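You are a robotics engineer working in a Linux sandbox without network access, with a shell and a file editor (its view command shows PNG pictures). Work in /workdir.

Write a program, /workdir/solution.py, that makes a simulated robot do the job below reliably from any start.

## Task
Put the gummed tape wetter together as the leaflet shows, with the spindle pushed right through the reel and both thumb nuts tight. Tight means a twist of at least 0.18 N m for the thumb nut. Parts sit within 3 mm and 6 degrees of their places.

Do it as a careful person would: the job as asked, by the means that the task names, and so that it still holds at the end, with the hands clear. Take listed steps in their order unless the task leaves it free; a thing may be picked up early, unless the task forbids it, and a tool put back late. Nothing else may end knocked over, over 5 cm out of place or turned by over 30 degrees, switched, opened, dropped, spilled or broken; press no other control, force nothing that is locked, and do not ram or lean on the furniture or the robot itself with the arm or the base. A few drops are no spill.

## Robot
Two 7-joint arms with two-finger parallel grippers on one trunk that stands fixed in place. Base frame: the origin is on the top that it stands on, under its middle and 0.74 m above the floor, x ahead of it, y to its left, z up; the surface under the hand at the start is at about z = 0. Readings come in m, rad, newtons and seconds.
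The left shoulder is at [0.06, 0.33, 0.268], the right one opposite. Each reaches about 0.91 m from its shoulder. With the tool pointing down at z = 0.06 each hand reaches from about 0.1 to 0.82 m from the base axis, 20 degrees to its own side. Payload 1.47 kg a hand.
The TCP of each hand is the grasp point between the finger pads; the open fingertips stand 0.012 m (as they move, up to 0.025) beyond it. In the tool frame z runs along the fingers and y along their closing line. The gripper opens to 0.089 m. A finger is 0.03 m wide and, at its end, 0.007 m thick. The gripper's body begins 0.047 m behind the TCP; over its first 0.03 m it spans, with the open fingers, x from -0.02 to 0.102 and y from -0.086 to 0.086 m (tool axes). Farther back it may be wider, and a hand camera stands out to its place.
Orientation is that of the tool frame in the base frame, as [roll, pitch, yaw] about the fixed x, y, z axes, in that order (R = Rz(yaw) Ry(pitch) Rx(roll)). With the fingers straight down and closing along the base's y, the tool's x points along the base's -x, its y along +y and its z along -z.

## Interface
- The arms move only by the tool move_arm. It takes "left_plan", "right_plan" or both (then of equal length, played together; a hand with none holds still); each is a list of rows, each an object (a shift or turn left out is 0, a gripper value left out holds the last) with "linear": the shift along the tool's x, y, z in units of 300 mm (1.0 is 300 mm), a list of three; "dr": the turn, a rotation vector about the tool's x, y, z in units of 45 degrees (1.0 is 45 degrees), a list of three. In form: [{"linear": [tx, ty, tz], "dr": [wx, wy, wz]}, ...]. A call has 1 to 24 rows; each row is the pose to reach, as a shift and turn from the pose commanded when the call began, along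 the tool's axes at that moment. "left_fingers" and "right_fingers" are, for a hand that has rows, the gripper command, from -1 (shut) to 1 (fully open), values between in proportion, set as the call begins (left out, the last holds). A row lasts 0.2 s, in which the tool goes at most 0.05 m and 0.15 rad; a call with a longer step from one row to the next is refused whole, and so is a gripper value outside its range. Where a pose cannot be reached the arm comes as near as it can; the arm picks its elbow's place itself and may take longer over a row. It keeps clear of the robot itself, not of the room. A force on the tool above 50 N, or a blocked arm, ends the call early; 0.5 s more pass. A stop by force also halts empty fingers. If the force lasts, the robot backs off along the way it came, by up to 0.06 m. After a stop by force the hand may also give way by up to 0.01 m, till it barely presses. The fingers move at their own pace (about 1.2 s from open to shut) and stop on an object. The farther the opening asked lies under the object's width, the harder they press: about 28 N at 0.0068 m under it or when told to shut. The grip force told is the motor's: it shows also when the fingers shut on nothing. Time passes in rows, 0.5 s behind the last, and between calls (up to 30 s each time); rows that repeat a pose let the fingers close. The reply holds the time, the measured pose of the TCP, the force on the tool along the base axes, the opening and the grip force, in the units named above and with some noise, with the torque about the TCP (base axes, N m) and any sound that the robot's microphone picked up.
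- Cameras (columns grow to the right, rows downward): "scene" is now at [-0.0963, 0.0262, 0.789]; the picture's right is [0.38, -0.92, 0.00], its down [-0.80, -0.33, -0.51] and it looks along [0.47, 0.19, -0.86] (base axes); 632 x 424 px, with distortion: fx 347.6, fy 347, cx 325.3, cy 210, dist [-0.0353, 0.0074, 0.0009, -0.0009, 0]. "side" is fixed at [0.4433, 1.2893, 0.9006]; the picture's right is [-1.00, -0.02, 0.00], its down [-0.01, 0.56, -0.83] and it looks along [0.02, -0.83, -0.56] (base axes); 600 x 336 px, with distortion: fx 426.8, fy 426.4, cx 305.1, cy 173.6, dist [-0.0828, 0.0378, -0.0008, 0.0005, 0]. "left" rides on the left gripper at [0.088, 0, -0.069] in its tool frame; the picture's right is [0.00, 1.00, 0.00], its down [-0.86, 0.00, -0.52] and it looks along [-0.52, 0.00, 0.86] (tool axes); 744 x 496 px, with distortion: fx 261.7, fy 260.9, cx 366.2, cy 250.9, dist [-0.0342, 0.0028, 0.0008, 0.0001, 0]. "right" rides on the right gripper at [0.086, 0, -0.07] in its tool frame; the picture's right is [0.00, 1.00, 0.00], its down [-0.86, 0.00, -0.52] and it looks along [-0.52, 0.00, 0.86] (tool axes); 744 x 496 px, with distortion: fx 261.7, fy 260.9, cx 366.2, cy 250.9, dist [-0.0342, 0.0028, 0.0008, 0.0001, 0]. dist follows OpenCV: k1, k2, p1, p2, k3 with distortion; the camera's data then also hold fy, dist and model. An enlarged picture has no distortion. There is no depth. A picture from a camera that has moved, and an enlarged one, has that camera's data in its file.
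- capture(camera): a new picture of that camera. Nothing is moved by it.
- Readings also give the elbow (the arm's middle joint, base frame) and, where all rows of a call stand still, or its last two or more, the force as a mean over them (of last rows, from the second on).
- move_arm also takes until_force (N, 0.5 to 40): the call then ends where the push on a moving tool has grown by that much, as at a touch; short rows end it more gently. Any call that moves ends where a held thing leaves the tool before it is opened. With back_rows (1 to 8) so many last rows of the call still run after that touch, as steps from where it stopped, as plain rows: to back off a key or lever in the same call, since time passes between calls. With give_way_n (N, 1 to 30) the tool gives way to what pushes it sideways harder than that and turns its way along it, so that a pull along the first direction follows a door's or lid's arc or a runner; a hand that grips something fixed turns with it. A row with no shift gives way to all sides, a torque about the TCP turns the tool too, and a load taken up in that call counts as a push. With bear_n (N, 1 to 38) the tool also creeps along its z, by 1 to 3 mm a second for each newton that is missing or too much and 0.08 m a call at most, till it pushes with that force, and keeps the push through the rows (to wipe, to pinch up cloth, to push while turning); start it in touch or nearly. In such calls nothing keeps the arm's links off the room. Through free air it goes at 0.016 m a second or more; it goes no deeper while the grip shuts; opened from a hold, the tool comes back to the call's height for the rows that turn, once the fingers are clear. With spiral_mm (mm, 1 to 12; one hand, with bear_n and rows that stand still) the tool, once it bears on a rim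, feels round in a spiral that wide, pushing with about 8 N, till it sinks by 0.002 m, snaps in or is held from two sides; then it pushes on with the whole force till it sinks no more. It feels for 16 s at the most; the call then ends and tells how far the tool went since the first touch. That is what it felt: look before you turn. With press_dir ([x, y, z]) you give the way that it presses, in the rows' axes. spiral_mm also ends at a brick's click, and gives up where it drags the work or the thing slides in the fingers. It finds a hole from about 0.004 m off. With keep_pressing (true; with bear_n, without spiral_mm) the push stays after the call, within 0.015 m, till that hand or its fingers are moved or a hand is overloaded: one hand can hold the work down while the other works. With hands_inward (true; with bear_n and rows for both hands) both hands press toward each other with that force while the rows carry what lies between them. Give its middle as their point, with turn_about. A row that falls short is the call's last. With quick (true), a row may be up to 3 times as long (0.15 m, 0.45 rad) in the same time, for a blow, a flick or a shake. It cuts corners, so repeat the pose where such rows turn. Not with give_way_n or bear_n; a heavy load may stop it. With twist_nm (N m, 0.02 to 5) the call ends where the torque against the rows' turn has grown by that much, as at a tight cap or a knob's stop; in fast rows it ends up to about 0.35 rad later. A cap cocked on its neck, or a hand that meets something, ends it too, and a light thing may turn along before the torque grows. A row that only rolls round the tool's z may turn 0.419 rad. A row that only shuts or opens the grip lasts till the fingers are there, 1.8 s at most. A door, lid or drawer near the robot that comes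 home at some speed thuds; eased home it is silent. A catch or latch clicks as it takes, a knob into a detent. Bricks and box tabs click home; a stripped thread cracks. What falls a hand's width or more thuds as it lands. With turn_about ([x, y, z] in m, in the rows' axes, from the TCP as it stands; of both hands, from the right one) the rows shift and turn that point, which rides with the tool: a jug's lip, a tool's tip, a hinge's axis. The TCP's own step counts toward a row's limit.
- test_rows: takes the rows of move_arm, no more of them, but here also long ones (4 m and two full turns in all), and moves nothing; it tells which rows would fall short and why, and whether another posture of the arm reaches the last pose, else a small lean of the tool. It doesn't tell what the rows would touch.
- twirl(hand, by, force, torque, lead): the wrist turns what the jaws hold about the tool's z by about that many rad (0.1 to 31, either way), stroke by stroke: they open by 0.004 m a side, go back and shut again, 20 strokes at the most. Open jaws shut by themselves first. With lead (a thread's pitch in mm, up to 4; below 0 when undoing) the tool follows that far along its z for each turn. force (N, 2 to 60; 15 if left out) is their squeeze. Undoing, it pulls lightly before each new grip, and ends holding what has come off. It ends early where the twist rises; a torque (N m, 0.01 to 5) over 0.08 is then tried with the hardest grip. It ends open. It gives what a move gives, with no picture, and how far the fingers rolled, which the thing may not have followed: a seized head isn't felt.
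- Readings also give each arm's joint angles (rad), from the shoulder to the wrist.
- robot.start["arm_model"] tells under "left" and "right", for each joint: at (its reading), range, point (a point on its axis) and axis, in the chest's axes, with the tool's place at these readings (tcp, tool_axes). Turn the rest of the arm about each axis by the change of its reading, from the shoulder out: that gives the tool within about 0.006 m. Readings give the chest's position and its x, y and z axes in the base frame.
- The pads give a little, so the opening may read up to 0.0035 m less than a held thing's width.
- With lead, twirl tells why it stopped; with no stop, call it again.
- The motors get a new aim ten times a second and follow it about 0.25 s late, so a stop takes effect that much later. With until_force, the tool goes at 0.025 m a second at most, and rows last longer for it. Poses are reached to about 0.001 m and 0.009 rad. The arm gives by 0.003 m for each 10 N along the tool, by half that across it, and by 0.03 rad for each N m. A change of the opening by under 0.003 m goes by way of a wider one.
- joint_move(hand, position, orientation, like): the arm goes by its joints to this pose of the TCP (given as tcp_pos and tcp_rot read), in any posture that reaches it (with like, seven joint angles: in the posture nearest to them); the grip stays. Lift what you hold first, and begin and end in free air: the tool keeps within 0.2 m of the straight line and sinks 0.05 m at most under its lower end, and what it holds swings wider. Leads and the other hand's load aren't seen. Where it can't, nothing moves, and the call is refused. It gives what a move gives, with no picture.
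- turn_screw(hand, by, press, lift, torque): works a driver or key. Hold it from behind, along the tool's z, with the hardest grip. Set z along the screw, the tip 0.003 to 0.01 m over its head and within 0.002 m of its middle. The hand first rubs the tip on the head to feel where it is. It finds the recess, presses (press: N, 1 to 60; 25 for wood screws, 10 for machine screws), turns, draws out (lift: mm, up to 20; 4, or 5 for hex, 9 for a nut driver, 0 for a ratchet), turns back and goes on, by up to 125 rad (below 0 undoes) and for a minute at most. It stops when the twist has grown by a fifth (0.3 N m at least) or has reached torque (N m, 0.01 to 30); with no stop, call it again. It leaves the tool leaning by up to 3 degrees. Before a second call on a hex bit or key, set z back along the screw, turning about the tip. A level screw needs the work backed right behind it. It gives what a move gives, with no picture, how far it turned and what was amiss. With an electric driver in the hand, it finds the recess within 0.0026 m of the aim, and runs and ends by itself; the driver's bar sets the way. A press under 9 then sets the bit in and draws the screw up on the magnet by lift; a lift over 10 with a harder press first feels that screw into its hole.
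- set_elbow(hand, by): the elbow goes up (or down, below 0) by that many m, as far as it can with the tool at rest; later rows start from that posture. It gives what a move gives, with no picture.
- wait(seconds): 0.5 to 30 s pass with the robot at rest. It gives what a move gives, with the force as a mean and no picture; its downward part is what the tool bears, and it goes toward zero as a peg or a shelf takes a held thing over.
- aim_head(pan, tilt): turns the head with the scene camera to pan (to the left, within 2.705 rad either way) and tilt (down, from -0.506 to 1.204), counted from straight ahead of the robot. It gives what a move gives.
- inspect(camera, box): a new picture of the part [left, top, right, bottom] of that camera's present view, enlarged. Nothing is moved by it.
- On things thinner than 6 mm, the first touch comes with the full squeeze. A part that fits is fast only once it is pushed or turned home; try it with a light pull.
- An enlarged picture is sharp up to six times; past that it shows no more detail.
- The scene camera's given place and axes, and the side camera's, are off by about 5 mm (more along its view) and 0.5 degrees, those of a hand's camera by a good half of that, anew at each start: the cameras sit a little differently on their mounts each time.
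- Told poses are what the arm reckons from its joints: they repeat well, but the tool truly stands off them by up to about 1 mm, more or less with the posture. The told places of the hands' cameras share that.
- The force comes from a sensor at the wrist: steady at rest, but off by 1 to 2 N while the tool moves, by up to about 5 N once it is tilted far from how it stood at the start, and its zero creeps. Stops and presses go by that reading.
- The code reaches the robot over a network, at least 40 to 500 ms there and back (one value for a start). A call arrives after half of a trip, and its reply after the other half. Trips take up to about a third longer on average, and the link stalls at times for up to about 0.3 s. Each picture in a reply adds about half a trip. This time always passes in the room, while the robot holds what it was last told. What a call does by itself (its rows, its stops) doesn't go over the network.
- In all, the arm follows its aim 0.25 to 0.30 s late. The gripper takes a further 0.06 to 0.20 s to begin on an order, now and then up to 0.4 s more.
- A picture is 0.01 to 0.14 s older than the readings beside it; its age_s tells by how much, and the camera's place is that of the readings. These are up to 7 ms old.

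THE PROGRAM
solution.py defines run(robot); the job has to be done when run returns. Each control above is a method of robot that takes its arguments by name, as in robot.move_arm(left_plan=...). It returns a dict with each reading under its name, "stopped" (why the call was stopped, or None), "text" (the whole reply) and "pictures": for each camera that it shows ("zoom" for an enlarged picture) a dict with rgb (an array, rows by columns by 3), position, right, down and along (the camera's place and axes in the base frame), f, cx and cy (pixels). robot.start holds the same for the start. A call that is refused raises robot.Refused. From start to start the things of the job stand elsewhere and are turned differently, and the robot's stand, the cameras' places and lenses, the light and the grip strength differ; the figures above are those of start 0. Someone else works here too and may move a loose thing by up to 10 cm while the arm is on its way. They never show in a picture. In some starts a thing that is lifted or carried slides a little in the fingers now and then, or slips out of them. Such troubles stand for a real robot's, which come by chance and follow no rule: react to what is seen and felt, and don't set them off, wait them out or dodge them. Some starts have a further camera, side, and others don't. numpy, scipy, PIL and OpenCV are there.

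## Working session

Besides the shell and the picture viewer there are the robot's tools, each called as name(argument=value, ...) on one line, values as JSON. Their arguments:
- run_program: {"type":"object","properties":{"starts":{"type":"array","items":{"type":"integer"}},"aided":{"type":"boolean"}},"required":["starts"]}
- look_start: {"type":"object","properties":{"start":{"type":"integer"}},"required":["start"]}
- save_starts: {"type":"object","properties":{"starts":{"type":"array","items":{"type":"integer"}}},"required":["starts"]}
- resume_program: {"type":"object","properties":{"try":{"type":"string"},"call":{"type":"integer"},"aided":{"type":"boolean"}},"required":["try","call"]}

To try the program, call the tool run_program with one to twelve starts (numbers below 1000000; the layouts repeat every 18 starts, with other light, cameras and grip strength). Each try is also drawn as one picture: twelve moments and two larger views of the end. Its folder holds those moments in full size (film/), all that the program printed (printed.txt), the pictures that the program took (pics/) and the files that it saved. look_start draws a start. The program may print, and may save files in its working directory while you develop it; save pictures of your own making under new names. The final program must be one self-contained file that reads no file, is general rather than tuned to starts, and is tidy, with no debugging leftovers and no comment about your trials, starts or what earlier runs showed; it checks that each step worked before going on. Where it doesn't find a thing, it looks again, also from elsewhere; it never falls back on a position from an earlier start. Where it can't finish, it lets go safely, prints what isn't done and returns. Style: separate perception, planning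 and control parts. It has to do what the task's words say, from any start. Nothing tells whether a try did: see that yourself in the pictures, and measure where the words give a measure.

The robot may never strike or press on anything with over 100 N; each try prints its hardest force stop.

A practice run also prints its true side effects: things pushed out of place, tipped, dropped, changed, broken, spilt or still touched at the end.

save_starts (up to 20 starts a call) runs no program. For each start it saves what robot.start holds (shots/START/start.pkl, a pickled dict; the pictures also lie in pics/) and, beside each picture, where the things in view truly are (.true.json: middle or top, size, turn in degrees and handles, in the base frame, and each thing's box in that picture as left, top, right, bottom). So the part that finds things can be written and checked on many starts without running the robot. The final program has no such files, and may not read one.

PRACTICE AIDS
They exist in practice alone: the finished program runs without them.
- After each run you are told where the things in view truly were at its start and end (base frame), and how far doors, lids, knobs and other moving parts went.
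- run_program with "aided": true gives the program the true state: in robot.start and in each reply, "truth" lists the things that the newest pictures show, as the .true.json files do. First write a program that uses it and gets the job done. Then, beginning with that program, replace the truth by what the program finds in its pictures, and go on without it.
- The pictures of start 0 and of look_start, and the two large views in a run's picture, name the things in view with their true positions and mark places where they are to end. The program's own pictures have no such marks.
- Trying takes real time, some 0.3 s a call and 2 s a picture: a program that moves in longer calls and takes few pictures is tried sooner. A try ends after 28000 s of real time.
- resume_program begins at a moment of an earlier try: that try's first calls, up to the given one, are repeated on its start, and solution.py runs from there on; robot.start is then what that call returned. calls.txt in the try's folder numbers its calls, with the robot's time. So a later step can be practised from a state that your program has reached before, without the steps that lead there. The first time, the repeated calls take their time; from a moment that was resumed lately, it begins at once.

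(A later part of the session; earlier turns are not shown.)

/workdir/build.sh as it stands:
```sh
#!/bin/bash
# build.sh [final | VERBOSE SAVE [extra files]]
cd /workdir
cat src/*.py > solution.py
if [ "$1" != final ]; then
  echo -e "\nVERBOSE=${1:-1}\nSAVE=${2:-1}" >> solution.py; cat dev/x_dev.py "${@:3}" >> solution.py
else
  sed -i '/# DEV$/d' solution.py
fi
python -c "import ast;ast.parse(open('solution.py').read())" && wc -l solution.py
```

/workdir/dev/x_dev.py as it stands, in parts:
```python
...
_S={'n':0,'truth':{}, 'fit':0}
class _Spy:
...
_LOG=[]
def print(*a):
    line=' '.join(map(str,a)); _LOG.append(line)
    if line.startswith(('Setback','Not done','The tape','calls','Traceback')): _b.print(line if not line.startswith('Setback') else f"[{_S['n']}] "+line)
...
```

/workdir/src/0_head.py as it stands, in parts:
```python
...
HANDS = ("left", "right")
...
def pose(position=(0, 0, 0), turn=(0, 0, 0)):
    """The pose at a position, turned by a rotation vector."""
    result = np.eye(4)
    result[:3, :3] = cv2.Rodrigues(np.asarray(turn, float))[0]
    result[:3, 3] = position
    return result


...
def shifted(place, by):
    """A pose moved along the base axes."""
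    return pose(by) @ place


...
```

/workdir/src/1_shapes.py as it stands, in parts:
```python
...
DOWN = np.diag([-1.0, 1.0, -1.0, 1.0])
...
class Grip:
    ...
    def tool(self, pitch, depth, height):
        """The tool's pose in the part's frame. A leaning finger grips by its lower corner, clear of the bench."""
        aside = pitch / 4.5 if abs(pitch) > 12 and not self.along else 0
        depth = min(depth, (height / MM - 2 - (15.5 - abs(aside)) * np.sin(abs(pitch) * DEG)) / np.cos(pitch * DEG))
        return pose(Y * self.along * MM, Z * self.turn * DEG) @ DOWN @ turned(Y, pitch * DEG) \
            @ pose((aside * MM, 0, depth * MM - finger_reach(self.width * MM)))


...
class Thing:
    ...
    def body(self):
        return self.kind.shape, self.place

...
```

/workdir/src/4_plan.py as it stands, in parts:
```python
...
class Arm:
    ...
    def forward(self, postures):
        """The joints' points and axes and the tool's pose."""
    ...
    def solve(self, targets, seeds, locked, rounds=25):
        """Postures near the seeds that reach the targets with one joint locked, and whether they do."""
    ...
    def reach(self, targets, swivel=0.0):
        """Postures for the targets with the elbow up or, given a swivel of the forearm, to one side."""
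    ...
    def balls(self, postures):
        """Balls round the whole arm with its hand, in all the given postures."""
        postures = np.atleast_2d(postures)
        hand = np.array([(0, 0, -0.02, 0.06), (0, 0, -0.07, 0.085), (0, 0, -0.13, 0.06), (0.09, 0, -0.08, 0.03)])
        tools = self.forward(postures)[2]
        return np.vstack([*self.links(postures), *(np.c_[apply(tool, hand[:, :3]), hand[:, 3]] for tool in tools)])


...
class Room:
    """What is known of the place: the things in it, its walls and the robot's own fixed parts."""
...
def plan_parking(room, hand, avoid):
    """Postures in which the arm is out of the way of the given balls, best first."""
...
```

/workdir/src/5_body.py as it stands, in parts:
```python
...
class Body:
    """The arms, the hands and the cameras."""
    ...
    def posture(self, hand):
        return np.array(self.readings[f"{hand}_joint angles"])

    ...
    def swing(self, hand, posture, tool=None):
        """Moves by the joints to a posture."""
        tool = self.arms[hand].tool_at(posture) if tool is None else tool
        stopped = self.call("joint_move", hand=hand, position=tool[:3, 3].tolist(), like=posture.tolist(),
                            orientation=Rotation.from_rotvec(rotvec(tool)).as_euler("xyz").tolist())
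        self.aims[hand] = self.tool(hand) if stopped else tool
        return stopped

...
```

View /workdir/runs/016_start42/film.png

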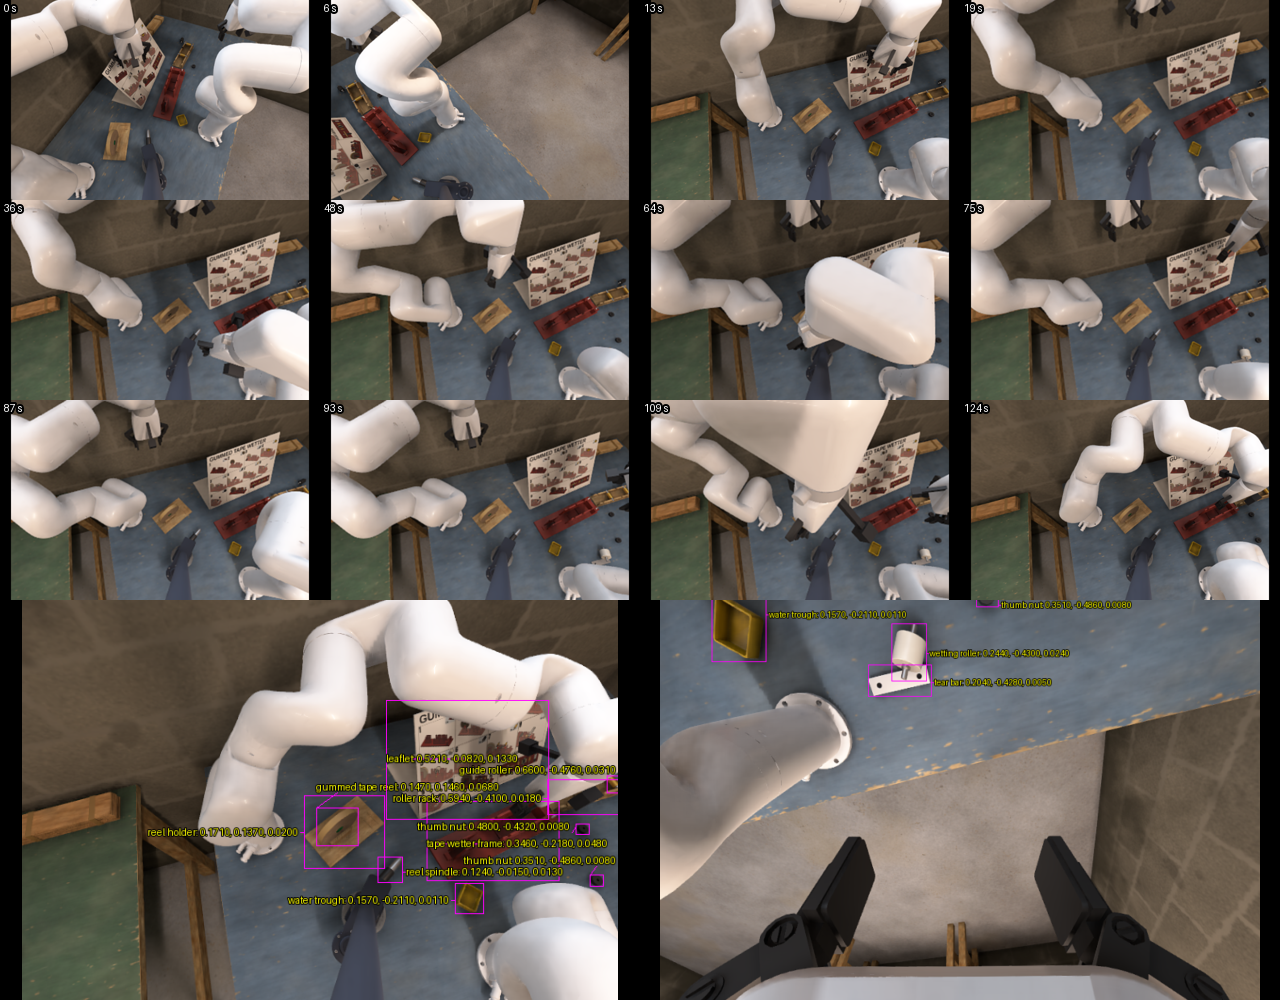

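```bash
cd /workdir; sed -n 1,38p runs/016_start42/log.txt | cut -c1-900 | grep -v "aim_head" | awk '{ if ($0 ~ /stock/) print; else print substr($0,1,110) }'; echo; sed -n 118,136p runs/016_start39/log.txt | cut -c1-150; sed -n 88,100p runs/016_start39/log.txt | cut -c1-150; ls runs/016_start39/pics | tail -4; cat runs/016_start39/pics/$(ls runs/016_start39/pics | grep json | tail -1) | head -c 600
```

```text
  [13] t=19.2 joint_move left n=0 p=[0.3787, 0.2141, 0.4206] w=0.0887 F=[-0.4, 0.3, 0.6] 
  [14] t=23.1 joint_move right n=0 p=[0.1528, 0.0181, 0.3102] w=0.0887 F=[0.3, 0.3, 0.1] 
  [16] t=29.8 joint_move right n=0 p=[0.5402, -0.3302, 0.3099] w=0.0887 F=[0.2, 0.1, -0.1] 
  [18] t=36.2 joint_move right n=0 p=[0.0186, -0.0939, 0.3098] w=0.0887 F=[0.1, 0.3, -0.4] 
  [20] t=39.1 joint_move left n=0 p=[0.2137, 0.1466, 0.3095] w=0.0887 F=[-0.3, 0.5, 0.3] 
  [22] t=42.1 joint_move right n=0 p=[0.0157, -0.0785, 0.3704] w=0.0887 F=[-0.2, 0.3, -0.2] 
  [23] t=47.6 joint_move right n=0 p=[0.3994, -0.4883, 0.3704] w=0.0887 F=[0.0, 0.1, -0.5] 
  [24] t=49.2 joint_move right n=0 p=[0.4952, -0.533, 0.3096] w=0.0887 F=[-0.1, 0.2, -0.6] 
  [26] t=52.3 joint_move left n=0 p=[0.3795, 0.2137, 0.4197] w=0.0887 F=[0.3, 0.3, 0.3] 
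  [27] t=55.1 joint_move right n=0 p=[0.3999, -0.4882, 0.3098] w=0.0887 F=[0.1, 0.3, -0.5] 
  [28] joint_move REFUSED it found no way there; nothing moved
  [29] t=57.6 joint_move left n=0 p=[0.2851, 0.248, 0.42] w=0.0887 F=[-0.5, 0.3, 0.1] 
  [30] t=59.4 joint_move right n=0 p=[0.3528, -0.4665, 0.3702] w=0.0887 F=[0.1, 0.0, -0.6] 
  [31] t=64.1 joint_move right n=0 p=[-0.0043, 0.0394, 0.3701] w=0.0887 F=[0.2, 0.3, -0.6] 
  [32] t=66.6 joint_move right n=0 p=[-0.0228, 0.1422, 0.3101] w=0.0887 F=[-0.3, 0.1, -0.5] 
  [34] t=69.9 joint_move right n=0 p=[-0.0055, 0.0395, 0.3702] w=0.0887 F=[0.3, 0.1, -0.4] 
  [35] t=72.9 joint_move right n=0 p=[0.3998, -0.1716, 0.3696] w=0.0887 F=[0.0, -0.1, -0.2] 
  [36] t=74.7 joint_move right n=0 p=[0.4951, -0.1263, 0.3096] w=0.0887 F=[-0.2, -0.2, -0.4] 
  [38] t=78.3 joint_move right n=0 p=[0.368, -0.6977, 0.3095] w=0.0887 F=[-0.3, 0.3, -0.4] 
  [40] t=82.1 joint_move left n=0 p=[0.2999, 0.3301, 0.3096] w=0.0887 F=[0.3, 0.4, 0.0] 
  [42] t=86.9 joint_move right n=0 p=[0.0184, -0.5655, 0.3095] w=0.0887 F=[0.2, 0.1, -0.4] 
  [44] t=89.3 joint_move right n=0 p=[0.0155, -0.5803, 0.3703] w=0.0887 F=[0.0, 0.3, -0.2] 
  [45] t=92.9 joint_move right n=0 p=[0.2992, -0.2424, 0.3699] w=0.0887 F=[0.3, 0.3, -0.4] 
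  [46] t=94.4 joint_move right n=0 p=[0.285, -0.2473, 0.3] w=0.0887 F=[-0.2, 0.1, -0.1] 
  [47] t=98.5 joint_move left n=0 p=[-0.0241, -0.1427, 0.3101] w=0.0887 F=[0.1, 0.5, -0.3] 
  stock from 13 pics, 1079 cells: gone [] new [('frame', 343, -219, -2, -37), ('leaflet', 517, -83, -3, -38)] missing ['reel holder', 'roller rack', 'reel', 'trough', 'spindle', 'tear bar', 'wetting roller', 'pressure roller', 'guide roller', 'thumb nut']
  [49] t=109.4 joint_move left n=0 p=[0.0126, 0.0645, 0.4596] w=0.0887 F=[-0.1, 0.4, 0.5] 
  [50] t=111.2 joint_move left n=0 p=[0.1847, 0.0905, 0.4597] w=0.0887 F=[-0.2, 0.2, 0.1] 
  [51] joint_move REFUSED it found no way there; nothing moved
  [52] t=114.7 joint_move right n=0 p=[0.1792, -0.5373, 0.2998] w=0.0887 F=[0.2, 0.0, -0.7] 
  [53] t=118.5 joint_move left n=0 p=[0.3439, -0.2174, 0.2081] w=0.0887 F=[-0.6, 0.6, 0.2] 
  [54] fit1 frame sup 0.83 len 4.152 at [ 0.345 -0.217 -0.002] d [ 0.2  2.6 -0. ] [ 0.1 -0.  -0.1] mount [-0. 
  [55] joint_move REFUSED it found no way there; nothing moved
  [56] joint_move REFUSED it found no way there; nothing moved
  [57] joint_move REFUSED it found no way there; nothing moved
  [57] fit2 frame sup 0.00 len 0.000 at [ 0.343 -0.219 -0.002] d [ 0. -0.  0.] [ 0. -0. -0.] mount [0. 0. 0.] 
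  stock from 14 pics, 1079 cells: gone [] new [('reel holder', 172, 134, -3, -22), ('roller rack', 592, -410, -1, 135), ('bundle', 962, -309, -1, 134), ('reel', -350, 41, 68, 140), ('trough', 163, -207, 10, -2), ('spindle', 128, -13, 11, -106), ('tear bar', 212, -429, 3, 40), ('wetting roller', 244, -428, 18, 111), ('pressure roller', 735, -458, 10, 55), ('guide roller', 657, -474, 30, 138), ('guide roller', 575, -393, 30, 134), ('thumb nut', 478, -428, 6, 0), ('thumb nut', 349, -488, 6, 0)] missing []
== reel left 7.9 

  [129] t=248.8 move_arm left n=1 p=[0.3429, -0.2038, 0.1242] w=0.0561 F=[0.0, 0.0, -0.7] 
  [130] t=254.3 move_arm left n=24 p=[0.3435, -0.2043, 0.0434] w=0.0561 F=[-0.2, 1.0, 3.0] 
  [131] t=255.3 move_arm left n=2 p=[0.3436, -0.2045, 0.0433] w=0.0561 F=[-0.6, 1.8, 7.3] 
   short 0.0 None [-0.6  1.8  7.3]
  [132] t=257.0 move_arm left n=1 p=[0.3435, -0.2044, 0.0434] w=0.0639 F=[0.3, 0.2, -0.4] 
  [133] t=259.2 move_arm left n=8 p=[0.3428, -0.2029, 0.152] w=0.0639 F=[0.2, 0.2, -0.5] 
  [135] fit29 frame sup 0.85 len 4.278 at [ 0.317 -0.174  0.001] d [ 0.1 -0.1 -0.1] [ 0. -0.  0.]
  [135] fit30 trough sup 0.95 len 0.185 at [ 0.344 -0.204  0.024] d [-0.1 -0.1  0.3] [ 0.1  0.  -0.2]
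== wetting roller right 14.3 
  [136] t=266.2 joint_move right n=0 p=[0.6845, -0.5999, 0.13] w=0.0887 F=[-0.2, -0.8, 0.0] 
  [137] t=267.6 move_arm right n=1 p=[0.6843, -0.6002, 0.1301] w=0.0541 F=[-0.1, -0.5, -0.1] 
  [138] fit31 wetting roller sup 0.92 len 0.510 at [ 0.684 -0.599  0.021] d [1.  3.1 0.1] [ 0.7 -0.   1.9]
  [139] t=269.1 move_arm right n=3 p=[0.6843, -0.5989, 0.0752] w=0.0541 F=[-0.2, -0.6, -0.4] 
  [140] fit32 wetting roller sup 0.88 len 0.490 at [ 0.684 -0.599  0.021] d [-0.1 -0.1  0.1] [ 0.  -0.   0.1]
  [141] t=271.7 move_arm right n=9 p=[0.6842, -0.5985, 0.0399] w=0.0541 F=[-0.1, -0.6, -0.1] 
  [142] t=273.2 move_arm right n=1 p=[0.6842, -0.5986, 0.0401] w=0.0401 F=[-0.1, -0.6, 0.4] 
  [143] t=275.2 move_arm right n=7 p=[0.6832, -0.5979, 0.1317] w=0.0401 F=[-0.1, -0.2, -1.8] 
  [144] joint_move REFUSED it found no way there; nothing moved
Setback: joint_move was refused: it found no way there; nothing moved.
   short 1.0 None [-7.7 -6.7 -1.1]
  [105] t=212.5 move_arm left n=1 p=[0.2076, -0.1212, 0.0975] w=0.0326 F=[0.2, -0.1, -0.2] 
  [106] t=214.6 move_arm left n=7 p=[0.1513, -0.1726, 0.0971] w=0.0326 F=[0.2, 0.1, -0.4] 
  [108] fit19 frame sup 0.76 len 2.088 at [ 0.316 -0.174  0.001] d [ 0.  -0.1 -0.4] [ 0.1 -0.   0.2]
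  [108] fit20 spindle sup 0.87 len 0.272 at [ 0.228 -0.105  0.077] d [ 0.1 -0.9  1.1] [-0.1 -0.  -0.4]
== trough right 19.3 
  [109] joint_move REFUSED it found no way there; nothing moved
Setback: joint_move was refused: it found no way there; nothing moved.
== trough left 19.3 
  [110] t=225.7 joint_move right n=0 p=[-0.11, -0.6246, 0.4201] w=0.0887 F=[0.0, -0.4, -0.2] 
  [111] t=226.7 joint_move right n=0 p=[-0.11, -0.6246, 0.4201] w=0.0887 F=[0.0, -0.3, -0.2] 
  [112] t=228.7 joint_move left n=0 p=[0.1292, -0.0545, 0.3003] w=0.0326 F=[0.3, -0.1, -0.5] 
  [113] t=230.4 joint_move left n=0 p=[0.306, 0.0334, 0.2998] w=0.0326 F=[0.1, 0.1, -0.2] 
163_zoom.json
163_zoom.png
166_zoom.json
166_zoom.png
{"position": [0.7372, -0.666, 0.1457], "right": [-0.7895, -0.6137, -0.0004], "down": [-0.5276, 0.6784, 0.5113], "along": [-0.3136, 0.4039, -0.8593], "f": 951.8, "cx": 378.2, "cy": 201.9, "age_s": 0.029}
```

View /workdir/runs/016_start39/film.png

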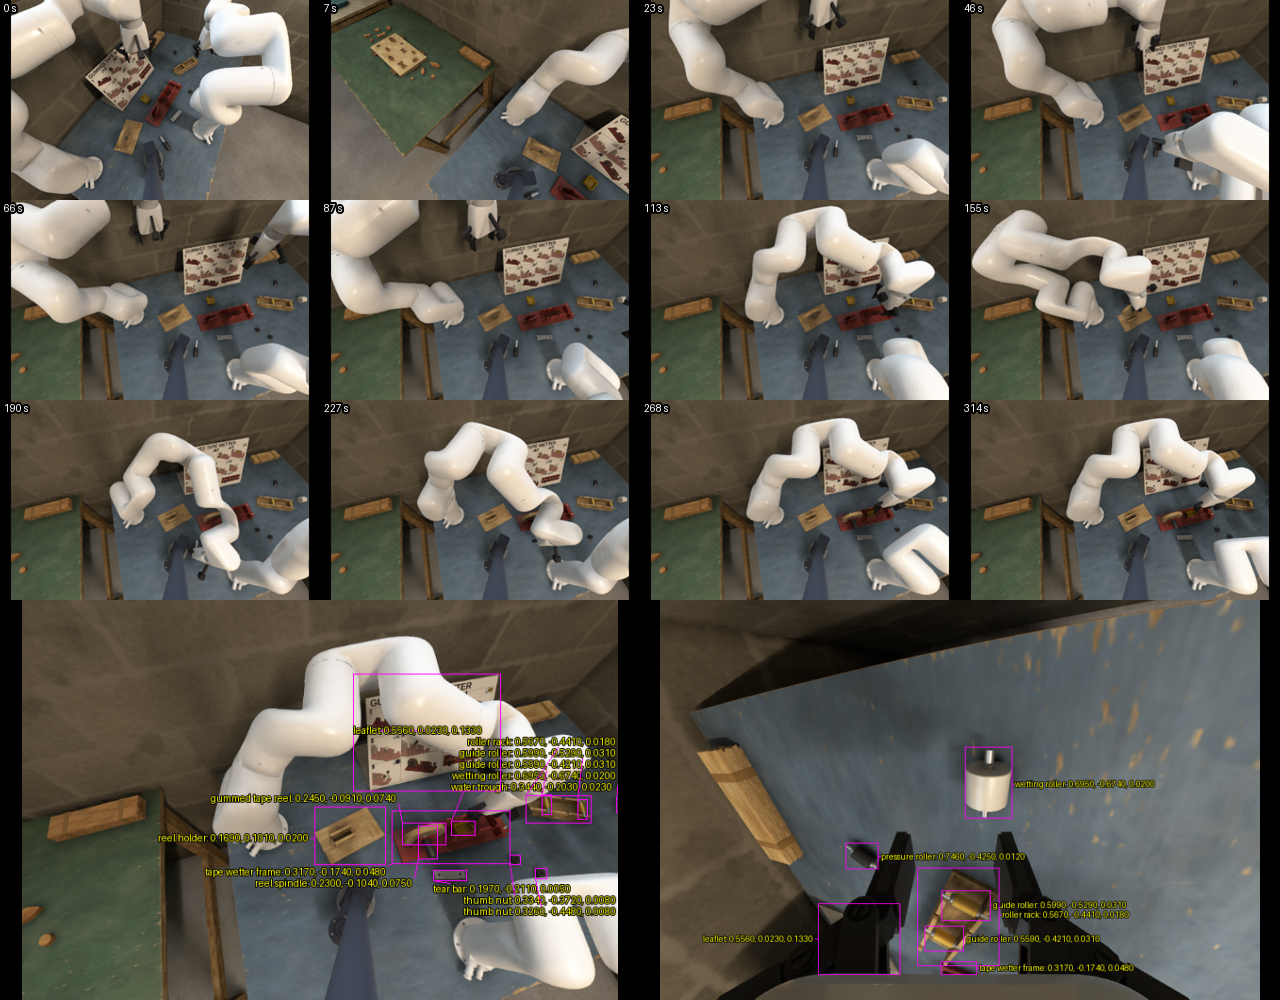

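```bash
cd /workdir; cat > dev/e_refuse.py <<'E'

def run(robot):
    _S.update(n=0,truth={},fit=0,stock=0); _LOG.clear()
    r=_Spy(robot); body=Body(r); room=Room(body.arms)
    for h in HANDS: print(h, body.posture(h).tolist())
    def tryit(hand,post,tag):
        try:
            a=body.posture(hand); body.swing(hand,np.array(post)); print('OK ',tag,a.round(2),'->',body.posture(hand).round(2),'asked',np.round(post,2), body.readings['text'].split('\n')[0][:100]); return True
        except Setback as e: print('REF',tag,body.posture(hand).round(2),'->',np.round(post,2)); return False
    arm=body.arms['left']; q0=body.posture('left')
    avoid=body.balls('right')
    for k,(p) in enumerate(plan_parking(room,'left',avoid)):
        T=arm.forward(np.linspace(q0,p,11))[2][:,:3,3]; print(T.round(2).tolist())
        if tryit('left',p,f'park{k}'): tryit('left',q0,'back')
    up=arm.solve(shifted(body.tool('left'),0.1*Z)[None],[q0],2)[0][0]
    tryit('left',up,'up')
    tryit('left',q0,'down')
    # room awareness
    leaf=pose((0.556,0.023,0.20))@DOWN
    p,ok=arm.reach(pose((0.4,0.2,0.4))[None]@DOWN); tryit('left',up,'up');tryit('left',arm.solve(shifted(body.tool('left'),0.15*Z)[None],[up],2)[0][0],'up2'); tryit('left',p[0],'free')
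    p,ok=arm.reach(pose((0.35,0.3,0.05))[None]@DOWN); tryit('left',p[0],'low')
    p,ok=arm.reach(pose((0.35,0.3,0.0))[None]@DOWN); tryit('left',p[0],'into bench')
    p,ok=arm.reach(pose((0.35,0.3,0.3))[None]@DOWN); tryit('left',p[0],'free')
    p,ok=arm.reach(pose((0.6,0.5,0.3))[None]@DOWN); tryit('left',p[0],'into wall')
    p,ok=arm.reach(pose((0.35,0.2,0.3))[None]@DOWN); tryit('left',p[0],'free')
    p,ok=arm.reach(leaf[None]); tryit('left',p[0],'into leaflet')
    open('log.txt','w').write('\n'.join(_LOG)+'\n')
E
./build.sh 1 1 dev/e_refuse.py
```

```text
1942 solution.py
```

resume_program(try="016_start39", call=143)

```text
start 39: the program ran to its end; ended at 324 s after 19 calls; force stops 7, the hardest at 72 N; side effects: wetter wetting is still touched; wetter leaflet is still touched; picture: runs/017_start39/film.png
truly, at the start (base frame, m): tape wetter frame middle [0.317, -0.174, 0.048], turned -48.0 degrees; gummed tape reel middle [0.147, 0.115, 0.068], turned -33.0 degrees; reel spindle middle [0.061, -0.085, 0.013], turned -74.0 degrees; water trough middle [0.38, -0.057, 0.011], turned 32.0 degrees; wetting roller middle [0.685, -0.602, 0.02], turned -142.0 degrees; guide roller middle [0.559, -0.421, 0.031], turned -70.0 degrees; pressure roller middle [0.746, -0.425, 0.012], turned 98.0 degrees; guide roller middle [0.599, -0.529, 0.031], turned -70.0 degrees; tear bar middle [0.197, -0.211, 0.005], turned 30.0 degrees; thumb nut middle [0.334, -0.372, 0.008], turned 78.0 degrees; thumb nut middle [0.326, -0.448, 0.008], turned 30.0 degrees; roller rack middle [0.567, -0.441, 0.018], turned -70.0 degrees; leaflet middle [0.556, 0.023, 0.133], turned -47.0 degrees
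truly, at the end (base frame, m): tape wetter frame middle [0.317, -0.174, 0.048], turned -48.0 degrees; gummed tape reel middle [0.245, -0.091, 0.074], turned -48.0 degrees; reel spindle middle [0.23, -0.104, 0.074], turned -48.0 degrees; water trough middle [0.344, -0.204, 0.023], turned 132.0 degrees; wetting roller middle [0.695, -0.673, 0.02], turned -142.0 degrees; guide roller middle [0.559, -0.421, 0.031], turned -70.0 degrees; pressure roller middle [0.746, -0.425, 0.012], turned 98.0 degrees; guide roller middle [0.599, -0.529, 0.031], turned -70.0 degrees; tear bar middle [0.197, -0.211, 0.005], turned 30.0 degrees; thumb nut middle [0.334, -0.372, 0.008], turned 78.0 degrees; thumb nut middle [0.326, -0.448, 0.008], turned 30.0 degrees; leaflet middle [0.571, 0.054, 0.133], turned -48.0 degrees; roller rack middle [0.567, -0.441, 0.018], turned -70.0 degrees; reel holder middle [0.169, 0.101, 0.02], turned -33.0 degrees
```

```bash
cd /workdir; cut -c1-330 runs/017_start39/log.txt; sed -n 136,160p runs/016_start39/calls.txt
```

```text
left [1.091, 0.522, -0.005, 1.55, -0.009, 1.075, 1.822]
right [-1.065, 1.257, 0.937, 1.049, -0.637, 1.026, 0.543]
[[0.34, -0.2, 0.15], [0.43, -0.11, 0.19], [0.49, -0.0, 0.22], [0.52, 0.11, 0.25], [0.52, 0.22, 0.27], [0.49, 0.32, 0.29], [0.44, 0.41, 0.3], [0.38, 0.47, 0.31], [0.31, 0.51, 0.31], [0.24, 0.53, 0.31], [0.18, 0.54, 0.3]]
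  [1] t=278.8 joint_move left n=0 p=[0.4357, 0.1676, 0.286] w=0.0639 F=[-0.9, -1.0, -0.1] ['stops so far: 1, the hardest at 50 N', 'stopped (left hand): the force on the tool passed its limit at 50 N (the readings are from after the stop); the commanded pose is now the measured one']
OK  park0 [ 1.09  0.52 -0.    1.55 -0.01  1.08  1.82] -> [ 0.22 -0.16  0.08  2.03  0.2   1.37  0.94] asked [-1.05 -0.84  0.    2.51  0.    1.48 -1.57] time: 278.8
  [2] t=280.7 joint_move left n=0 p=[0.3425, -0.2041, 0.1526] w=0.0639 F=[0.2, 0.0, -0.6] ['stops so far: 1, the hardest at 50 N']
OK  back [ 0.22 -0.16  0.08  2.03  0.2   1.37  0.94] -> [ 1.08  0.52  0.    1.54 -0.01  1.08  1.82] asked [ 1.09  0.52 -0.    1.55 -0.01  1.08  1.82] time: 280.7
[[0.34, -0.2, 0.15], [0.43, -0.11, 0.2], [0.5, -0.01, 0.24], [0.53, 0.11, 0.28], [0.53, 0.22, 0.31], [0.51, 0.32, 0.34], [0.46, 0.41, 0.37], [0.4, 0.48, 0.39], [0.32, 0.52, 0.4], [0.25, 0.54, 0.41], [0.18, 0.54, 0.42]]
  [3] t=283.5 joint_move left n=0 p=[0.4309, 0.2493, 0.2928] w=0.0639 F=[-0.1, -0.2, -0.8] ['stops so far: 2, the hardest at 58 N', 'stopped (left hand): the force on the tool passed its limit at 58 N (the readings are from after the stop); the commanded pose is now the measured one']
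OK  park1 [ 1.08  0.52  0.    1.54 -0.01  1.08  1.82] -> [ 0.28 -0.07  0.04  1.91 -0.16  1.62  0.1 ] asked [-1.05 -0.73  0.    2.1   0.    1.77 -1.57] time: 283.5
  [4] t=286.3 joint_move left n=0 p=[0.3423, -0.2043, 0.152] w=0.0639 F=[0.7, 0.1, -0.4] ['stops so far: 2, the hardest at 58 N']
OK  back [ 0.28 -0.07  0.04  1.91 -0.16  1.62  0.1 ] -> [ 1.07  0.52  0.02  1.54 -0.03  1.08  1.84] asked [ 1.09  0.52 -0.    1.55 -0.01  1.08  1.82] time: 286.3
[[0.34, -0.2, 0.15], [0.44, -0.12, 0.18], [0.5, -0.01, 0.2], [0.54, 0.1, 0.23], [0.56, 0.21, 0.24], [0.54, 0.32, 0.26], [0.51, 0.42, 0.27], [0.45, 0.5, 0.29], [0.38, 0.56, 0.29], [0.31, 0.6, 0.3], [0.23, 0.62, 0.3]]
  [5] t=289.4 joint_move left n=0 p=[0.4636, 0.2232, 0.2671] w=0.0564 F=[-1.9, -0.3, 1.5] ['stops so far: 3, the hardest at 58 N', 'stopped (left hand): the force on the tool passed its limit at 53 N (the readings are from after the stop); the commanded pose is now the measured one']
OK  park2 [ 1.07  0.52  0.02  1.54 -0.03  1.08  1.84] -> [ 0.2  -0.08  0.18  2.01 -0.22  1.37 -0.04] asked [-1.05 -0.47  0.    2.28  0.    1.33 -1.57] time: 289.4
  [6] t=292.4 joint_move left n=0 p=[0.3425, -0.2045, 0.1524] w=0.0564 F=[0.0, 0.0, -0.6] ['stops so far: 3, the hardest at 58 N']
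OK  back [ 0.2  -0.08  0.18  2.01 -0.22  1.37 -0.04] -> [ 1.08  0.52  0.01  1.55 -0.02  1.08  1.83] asked [ 1.09  0.52 -0.    1.55 -0.01  1.08  1.82] time: 292.4
[[0.34, -0.2, 0.15], [0.44, -0.12, 0.19], [0.51, -0.02, 0.22], [0.55, 0.1, 0.26], [0.57, 0.21, 0.29], [0.55, 0.32, 0.32], [0.52, 0.42, 0.34], [0.46, 0.5, 0.37], [0.39, 0.57, 0.39], [0.31, 0.61, 0.41], [0.23, 0.62, 0.42]]
  [7] t=295.9 joint_move left n=0 p=[0.419, 0.1321, 0.1509] w=0.0551 F=[-0.6, -1.5, 5.8] ['stops so far: 4, the hardest at 72 N', 'stopped (left hand): the force on the tool passed its limit at 72 N (the readings are from after the stop); the commanded pose is now the measured one']
OK  park3 [ 1.08  0.52  0.01  1.55 -0.02  1.08  1.83] -> [ 0.26  0.29  0.22  1.89  0.01  1.45 -0.64] asked [-1.05 -0.41  0.    1.89  0.    1.66 -1.57] time: 295.9
  [8] t=299.5 joint_move left n=0 p=[0.343, -0.2035, 0.152] w=0.0547 F=[0.4, 0.1, -0.4] ['stops so far: 4, the hardest at 72 N']
OK  back [ 0.26  0.29  0.22  1.89  0.01  1.45 -0.64] -> [ 1.08  0.52  0.    1.55 -0.02  1.08  1.83] asked [ 1.09  0.52 -0.    1.55 -0.01  1.08  1.82] time: 299.5
  [9] t=300.6 joint_move left n=0 p=[0.3426, -0.2037, 0.2523] w=0.0547 F=[0.4, 0.2, -0.7] ['stops so far: 4, the hardest at 72 N']
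OK  up [ 1.08  0.52  0.    1.55 -0.02  1.08  1.83] -> [ 1.08  0.46  0.01  1.35 -0.02  1.33  1.83] asked [ 1.09  0.46 -0.    1.35 -0.01  1.33  1.82] time: 300.6
  [10] t=301.9 joint_move left n=0 p=[0.3428, -0.2038, 0.152] w=0.0547 F=[0.3, 0.2, -0.4] ['stops so far: 4, the hardest at 72 N']
OK  down [ 1.08  0.46  0.01  1.35 -0.02  1.33  1.83] -> [ 1.08  0.52  0.01  1.55 -0.02  1.08  1.83] asked [ 1.09  0.52 -0.    1.55 -0.01  1.08  1.82] time: 301.9
  [11] t=303.1 joint_move left n=0 p=[0.3425, -0.2035, 0.2522] w=0.0547 F=[0.2, 0.0, -0.7] ['stops so far: 4, the hardest at 72 N']
OK  up [ 1.08  0.52  0.01  1.55 -0.02  1.08  1.83] -> [ 1.08  0.46  0.02  1.35 -0.02  1.33  1.83] asked [ 1.09  0.46 -0.    1.35 -0.01  1.33  1.82] time: 303.1
  [12] t=305.0 joint_move left n=0 p=[0.3417, -0.2023, 0.4016] w=0.0547 F=[0.4, 0.0, -0.7] ['stops so far: 4, the hardest at 72 N']
OK  up2 [ 1.08  0.46  0.02  1.35 -0.02  1.33  1.83] -> [ 1.09  0.77  0.01  0.39 -0.02  1.98  1.82] asked [ 1.09  0.77 -0.    0.4  -0.01  1.97  1.81] time: 305.0
  [13] t=311.8 joint_move left n=0 p=[0.4, 0.1993, 0.4003] w=0.0547 F=[0.5, 0.0, -0.4] ['stops so far: 4, the hardest at 72 N']
OK  free [ 1.09  0.77  0.01  0.39 -0.02  1.98  1.82] -> [ 0.39 -0.36 -0.02  1.9  -0.01  1.59 -2.77] asked [ 0.36 -0.35  0.    1.9   0.    1.59 -2.78] time: 311.8
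  [14] t=313.4 joint_move left n=0 p=[0.4282, 0.2405, 0.2082] w=0.0551 F=[-2.1, -0.9, 3.2] ['stops so far: 5, the hardest at 72 N', 'stopped (left hand): the force on the tool passed its limit at 50 N (the readings are from after the stop); the commanded pose is now the measured one']
OK  low [ 0.39 -0.36 -0.02  1.9  -0.01  1.59 -2.77] -> [ 0.24 -0.27 -0.01  2.38  0.01  1.05 -2.92] asked [ 0.1  -0.21  0.    2.88  0.    0.48 -3.04] time: 313.4
  [15] t=314.8 joint_move left n=0 p=[0.4259, 0.2409, 0.1494] w=0.0775 F=[-4.4, -2.8, 5.1] ['stops so far: 6, the hardest at 72 N', 'stopped (left hand): the force on the tool passed its limit at 50 N (the readings are from after the stop); the commanded pose is now the measured one']
OK  into bench [ 0.24 -0.27 -0.01  2.38  0.01  1.05 -2.92] -> [ 0.25 -0.22 -0.    2.52 -0.01  0.82 -2.94] asked [ 0.1   0.02  0.    2.88  0.    0.25 -3.04] time: 314.8
  [16] t=316.2 joint_move left n=0 p=[0.3503, 0.2992, 0.2996] w=0.0724 F=[0.4, 0.0, -0.3] ['stops so far: 6, the hardest at 72 N']
OK  free [ 0.25 -0.22 -0.    2.52 -0.01  0.82 -2.94] -> [ 0.11 -0.65  0.    2.4  -0.    1.39 -3.03] asked [ 0.1  -0.65  0.    2.4   0.    1.39 -3.04] time: 316.2
  [17] t=319.3 joint_move left n=0 p=[0.4075, 0.3058, 0.3172] w=0.0724 F=[-0.1, -0.5, -0.4] ['stops so far: 7, the hardest at 72 N', 'stopped (left hand): the force on the tool passed its limit at 60 N (the readings are from after the stop); the commanded pose is now the measured one']
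OK  into wall [ 0.11 -0.65  0.    2.4  -0.    1.39 -3.03] -> [ 0.03 -0.48  0.09  2.24 -0.08  1.34 -1.61] asked [-0.3   0.31  0.    1.44 -0.    1.39  2.84] time: 319.3
  [18] t=322.2 joint_move left n=0 p=[0.3496, 0.2001, 0.2998] w=0.0724 F=[0.5, 0.0, -0.4] ['stops so far: 7, the hardest at 72 N']
OK  free [ 0.03 -0.48  0.09  2.24 -0.08  1.34 -1.61] -> [ 0.44 -0.55 -0.01  2.34 -0.01  1.35 -2.7 ] asked [ 0.42 -0.55  0.    2.34  0.    1.35 -2.72] time: 322.2
  [19] t=324.1 joint_move left n=0 p=[0.556, 0.0217, 0.2007] w=0.0724 F=[-0.5, -1.1, 1.4] ['stops so far: 7, the hardest at 72 N']
OK  into leaflet [ 0.44 -0.55 -0.01  2.34 -0.01  1.35 -2.7 ] -> [ 0.51  0.41  0.06  1.58 -0.03  1.16 -2.57] asked [ 0.55  0.4   0.    1.59 -0.    1.15 -2.59] time: 324.1
136 271.7 s move_arm
137 273.2 s move_arm
138 275.2 s move_arm
139 288.9 s joint_move
140 302.9 s joint_move
141 304.9 s joint_move
142 306.1 s joint_move
143 311.0 s move_arm
144 312.1 s move_arm
145 313.9 s move_arm
```

```bash
cd /workdir; f(){ grep -n -B$2 -A$3 "$4" runs/016_start$1/log.txt | cut -c1-165; }; echo 44; f 44 14 0 "trough is caught 77"; f 44 8 10 "trough is caught 78"|tail -12;  f 44 6 0 "roller is caught"; grep "strokes\|twists\|short" runs/016_start44/log.txt | cut -c1-60; echo 37; f 37 10 0 "trough is caught"; echo 36; f 36 12 12 "bar is caught"
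```

```text
44
111-  [125] t=232.4 joint_move left n=0 p=[0.3357, -0.2526, 0.147] w=0.0561 F=[0.0, 0.0, -0.3] 
112-  [127] fit26 trough sup 0.75 len 0.356 at [ 0.336 -0.254  0.128] d [-0.1 -1.7  0.5] [ 1.1  0.  -0. ]
113-  [127] fit27 trough sup 0.79 len 0.356 at [ 0.337 -0.254  0.128] d [-0.  -2.1  0.4] [-5.  -0.1 -0. ]
114-  [127] fit28 trough sup 0.79 len 0.356 at [ 0.337 -0.254  0.128] d [-0.1 -2.1  0.4] [-5.  -0.1  0. ]
115-  [127] fit29 frame sup 0.87 len 5.316 at [ 0.304 -0.275 -0.004] d [ 1.2 -0.3  0.8] [-0.  -0.1  0.1]
116-  [128] t=234.2 move_arm left n=2 p=[0.3351, -0.2499, 0.1199] w=0.0561 F=[0.2, -0.3, -0.4] 
117-  [130] fit30 trough sup 0.75 len 0.356 at [ 0.336 -0.252  0.1  ] d [-0.  -0.1 -0.2] [ 0.1  0.1 -0. ]
118-  [130] fit31 trough sup 0.75 len 0.356 at [ 0.336 -0.252  0.1  ] d [ 0.  -0.  -0.3] [ 0.1  0.  -0. ]
119-  [130] fit32 trough sup 0.77 len 0.356 at [ 0.336 -0.252  0.1  ] d [-0.1 -0.2 -0.6] [-5.9 -0.   0. ]
120-  [130] fit33 frame sup 0.88 len 4.584 at [ 0.304 -0.276 -0.004] d [-0.3 -0.1  0. ] [-0.  0. -0.]
121-  [131] t=235.5 move_arm left n=1 p=[0.3351, -0.2499, 0.1198] w=0.0561 F=[0.1, 0.0, 0.1] 
122-  [132] t=237.2 move_arm left n=24 p=[0.3358, -0.2504, 0.1163] w=0.0561 F=[1.2, -1.0, -0.7] ["stopped in row 6 (left hand): the force on the tool changed by as m
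123-   short 77.3 stopped in row 6 (left hand): the force on the tool changed by as much as was asked; the commanded pose now lies on the row's line, as far along as
124-  [133] t=238.6 move_arm left n=4 p=[0.335, -0.25, 0.1484] w=0.0561 F=[0.1, 0.0, 0.0] 
125:Setback: the trough is caught 77 mm before its seat.
141-  [144] t=252.4 move_arm left n=4 p=[0.3367, -0.2528, 0.1481] w=0.0561 F=[-0.1, 0.2, -0.3] 
142:Setback: the trough is caught 78 mm before its seat.
143-  [145] t=253.7 joint_move left n=0 p=[0.3365, -0.253, 0.1899] w=0.0561 F=[0.1, 0.1, 0.0] 
144-  [146] t=257.7 joint_move left n=0 p=[0.3353, -0.2503, 0.1902] w=0.0561 F=[0.3, 0.0, -0.1] 
145-  [147] t=258.6 joint_move left n=0 p=[0.3356, -0.2508, 0.1492] w=0.0561 F=[-0.2, 0.3, 0.2] 
146-  [149] fit42 trough sup 0.74 len 0.356 at [ 0.337 -0.252  0.129] d [ 0.3 -0.5 -1.4] [-0.3  0.1 -0.1]
147-  [149] fit43 trough sup 0.77 len 0.355 at [ 0.336 -0.252  0.128] d [ 0.1 -0.4 -2.2] [-6.2  0.   0.1]
148-  [149] fit44 trough sup 0.77 len 0.355 at [ 0.336 -0.252  0.128] d [ 0.1 -0.4 -2.1] [-6.3  0.   0.1]
149-  [149] fit45 frame sup 0.85 len 5.196 at [ 0.304 -0.276 -0.004] d [-0.  -0.  -0.6] [ 0.1  0.1 -0.1]
150-  [150] t=260.2 move_arm left n=2 p=[0.335, -0.2501, 0.1206] w=0.0561 F=[0.1, 0.4, -0.1] 
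151-  [151] t=261.0 move_arm left n=1 p=[0.3361, -0.2497, 0.1209] w=0.0561 F=[0.0, 0.3, 0.0] 
152-  [152] t=261.9 move_arm left n=1 p=[0.335, -0.25, 0.1208] w=0.0561 F=[0.3, 0.1, -0.3] 
182-  [179] t=301.4 move_arm right n=1 p=[0.3365, -0.2525, 0.114] w=0.0397 F=[0.1, -0.3, -1.0] 
183-  [180] t=302.2 move_arm right n=1 p=[0.3374, -0.252, 0.1136] w=0.0397 F=[-0.2, -0.3, -1.0] 
184-  [181] t=303.0 move_arm right n=1 p=[0.3373, -0.252, 0.1136] w=0.0397 F=[-0.2, -0.4, -1.0] 
185-  [182] t=307.4 move_arm right n=22 p=[0.3368, -0.2515, 0.06] w=0.0397 F=[-0.1, -0.2, 0.7] ["stopped in row 19 (right hand): the force on the tool changed by as 
186-   short 3.0 stopped in row 19 (right hand): the force on the tool changed by as much as was asked; the commanded pose now lies on the row's line, as far along a
187-  [183] t=310.2 move_arm right n=11 p=[0.3363, -0.2514, 0.142] w=0.0397 F=[0.0, 0.1, -1.1] 
188:Setback: the wetting roller is caught 3 mm before its seat.
   short -0.3 stopped in row 5 (left hand): the force on the
   short 0.0 stopped in row 20 (right hand): the force on th
   short 77.3 stopped in row 6 (left hand): the force on the
   short 77.9 stopped in row 6 (left hand): the force on the
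   short 0.5 stopped in row 3 (left hand): the force on the 
   short 3.0 stopped in row 19 (right hand): the force on th
   short 0.8 stopped in row 20 (right hand): the force on th
   short 0.6 stopped in row 14 (right hand): the force on th
   short 1.5 stopped in row 16 (right hand): the force on th
   short 0.4 stopped in row 17 (right hand): the force on th
   short -0.5 stopped in row 15 (right hand): the force on t
   short 5.2 stopped in row 6 (right hand): the force on the
   strokes -0.8 1.6
   twists [0.   0.01 0.02 0.05 0.04 0.05 0.01 0.01 0.07 0.06
   twists [ 0.    0.03  0.07 -0.    0.02  0.05  0.03  0.06  
   twists [0.   0.03 0.02 0.08 0.03 0.05 0.02 0.03 0.05 0.1 
   twists [ 0.    0.01  0.03  0.05  0.03  0.03 -0.    0.02  
   twists [0.   0.17 0.29]
   short 6.3 stopped in row 6 (right hand): the force on the
   strokes -0.0 2.4000000000000004
   twists [0.   0.03 0.05 0.08 0.1  0.09 0.14 0.05 0.1  0.08
   twists [0.   0.06 0.09 0.12 0.11 0.08 0.09 0.08 0.07 0.08
   twists [0.   0.03 0.03 0.03 0.02 0.03 0.02 0.04 0.02 0.04
   twists [0.   0.09 0.09 0.08 0.08 0.09 0.11 0.08 0.09 0.11
   twists [0.   0.05 0.14 0.06 0.06 0.08 0.09 0.09 0.09 0.08
   twists [0.   0.03 0.05 0.04 0.04 0.04 0.1  0.08 0.1  0.08
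   twists [0.   0.03 0.02 0.03 0.03 0.03 0.06 0.07 0.1  0.07
   twists [0.   0.05 0.04 0.04 0.04 0.05 0.09 0.04 0.08 0.07
   twists [ 0.    0.04  0.04  0.05  0.04  0.11  0.04  0.04  
   twists [0.   0.02 0.01 0.02 0.03 0.11 0.04 0.13 0.11 0.11
   twists [ 0.    0.02  0.01  0.02  0.02 -0.    0.05  0.05  
   twists [ 0.    0.03  0.05 -0.01  0.03  0.05  0.08  0.06  
   twists [0.   0.16 0.2  0.28]
37
103-  [122] t=255.9 move_arm left n=2 p=[0.2912, 0.2541, 0.1275] w=0.056 F=[-0.3, 0.0, -0.6] 
104-  [123] t=256.9 move_arm left n=1 p=[0.2919, 0.2539, 0.1281] w=0.056 F=[0.0, 0.0, -0.2] 
105-  [125] fit23 trough sup 0.94 len 0.355 at [0.291 0.254 0.108] d [ 0.4  0.4 -0.4] [ 0.   0.1 -0.1]
106-  [125] fit24 frame sup 0.82 len 4.503 at [0.319 0.225 0.004] d [ 0.3  0.1 -0.2] [ 0. -0. -0.]
107-  [126] t=258.9 move_arm left n=1 p=[0.2926, 0.2544, 0.1291] w=0.056 F=[-0.1, -0.1, -0.1] 
108-  [127] t=260.0 move_arm left n=1 p=[0.2915, 0.254, 0.1285] w=0.056 F=[-0.1, -0.2, 0.0] 
109-  [128] t=261.0 move_arm left n=1 p=[0.2922, 0.2529, 0.1287] w=0.056 F=[-0.1, -0.2, 0.0] 
110-  [129] t=266.1 move_arm left n=24 p=[0.2929, 0.2532, 0.0535] w=0.056 F=[0.0, -0.3, 0.7] ["stopped in row 22 (left hand): the force on the tool changed by as muc
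111-   short 6.1 stopped in row 22 (left hand): the force on the tool changed by as much as was asked; the commanded pose now lies on the row's line, as far along as
112-  [130] t=269.5 move_arm left n=13 p=[0.2921, 0.2534, 0.1554] w=0.056 F=[0.2, 0.1, -0.2] 
113:Setback: the trough is caught 6 mm before its seat.
36
254-  [254] t=449.8 joint_move left n=0 p=[0.3246, 0.2348, 0.1904] w=0.0239 F=[0.6, 0.3, -0.5] 
255-  [255] t=451.6 joint_move left n=0 p=[0.4154, 0.0048, 0.1897] w=0.0239 F=[0.6, 0.1, -0.6] 
256-  [256] t=452.7 joint_move left n=0 p=[0.4153, 0.0052, 0.1298] w=0.0239 F=[0.5, 0.0, -0.6] 
257-  [258] fit71 tear bar sup 0.98 len 0.242 at [0.414 0.005 0.107] d [-0.7  0.2  0.2] [ 0.1 -0.   0. ]
258-  [258] fit72 frame sup 0.82 len 3.819 at [0.51  0.117 0.003] d [ 0.4 -0.2  0.5] [-0.1 -0.1  0. ]
259-  [259] t=454.5 move_arm left n=2 p=[0.4159, 0.0052, 0.1019] w=0.0239 F=[0.3, 0.1, -0.7] 
260-  [261] fit73 tear bar sup 0.99 len 0.242 at [0.415 0.005 0.08 ] d [0.1 0.1 0.1] [-0.2  0.   0. ]
261-  [261] fit74 frame sup 0.85 len 2.781 at [0.51  0.117 0.003] d [ 0.  -0.1 -0.4] [-0. -0.  0.]
262-  [262] t=455.9 move_arm left n=1 p=[0.4156, 0.0052, 0.1024] w=0.0239 F=[0.5, -0.2, -0.9] 
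263-  [263] t=458.1 move_arm left n=15 p=[0.4156, 0.0054, 0.0931] w=0.0239 F=[-0.3, 0.7, 0.1] ["stopped in row 7 (left hand): the force on the tool changed by as muc
264-   short 13.9 stopped in row 7 (left hand): the force on the tool changed by as much as was asked; the commanded pose now lies on the row's line, as far along as
265-  [264] t=459.8 move_arm left n=5 p=[0.4157, 0.0051, 0.1294] w=0.0239 F=[0.2, -0.1, -0.8] 
266:Setback: the tear bar is caught 14 mm before its seat.
267-  [265] t=461.5 joint_move left n=0 p=[0.4156, 0.0053, 0.2398] w=0.0239 F=[0.3, 0.2, -0.3] 
268-  [266] t=465.7 joint_move left n=0 p=[0.4137, 0.0048, 0.24] w=0.0239 F=[0.9, 0.3, -0.8] 
269-  [267] t=467.2 joint_move left n=0 p=[0.4138, 0.0044, 0.1298] w=0.0239 F=[0.5, -0.2, -0.3] 
270-  [269] fit75 tear bar sup 0.94 len 0.241 at [0.413 0.005 0.107] d [ 0.2 -1.1 -0.4] [0.1 0.  0. ]
271-  [269] fit76 frame sup 0.83 len 3.714 at [0.51  0.118 0.003] d [-0.8  0.3  0.2] [0.4 0.1 0. ]
272-  [270] t=468.9 move_arm left n=2 p=[0.4145, 0.0047, 0.1023] w=0.0239 F=[0.2, -0.2, -0.6] 
273-  [271] t=469.8 move_arm left n=1 p=[0.4155, 0.005, 0.1021] w=0.0239 F=[0.3, 0.3, -0.7] 
274-  [273] fit77 tear bar sup 0.97 len 0.243 at [0.415 0.005 0.079] d [ 0.5  0.3 -0. ] [ 0.3  0.  -0. ]
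275-  [273] fit78 frame sup 0.82 len 2.823 at [0.51  0.118 0.003] d [ 0.  -0.1  0.1] [ 0.   0.1 -0. ]
276-  [274] t=471.3 move_arm left n=1 p=[0.4146, 0.006, 0.1019] w=0.0239 F=[0.4, 0.1, -0.6] 
277-  [275] t=472.1 move_arm left n=1 p=[0.4148, 0.0059, 0.1019] w=0.0239 F=[0.5, -0.1, -0.6] 
278-  [276] t=476.2 move_arm left n=16 p=[0.416, 0.0051, 0.0788] w=0.0239 F=[0.4, 0.0, 0.0] ["stopped in row 16 (left hand): the force on the tool changed by as much
```

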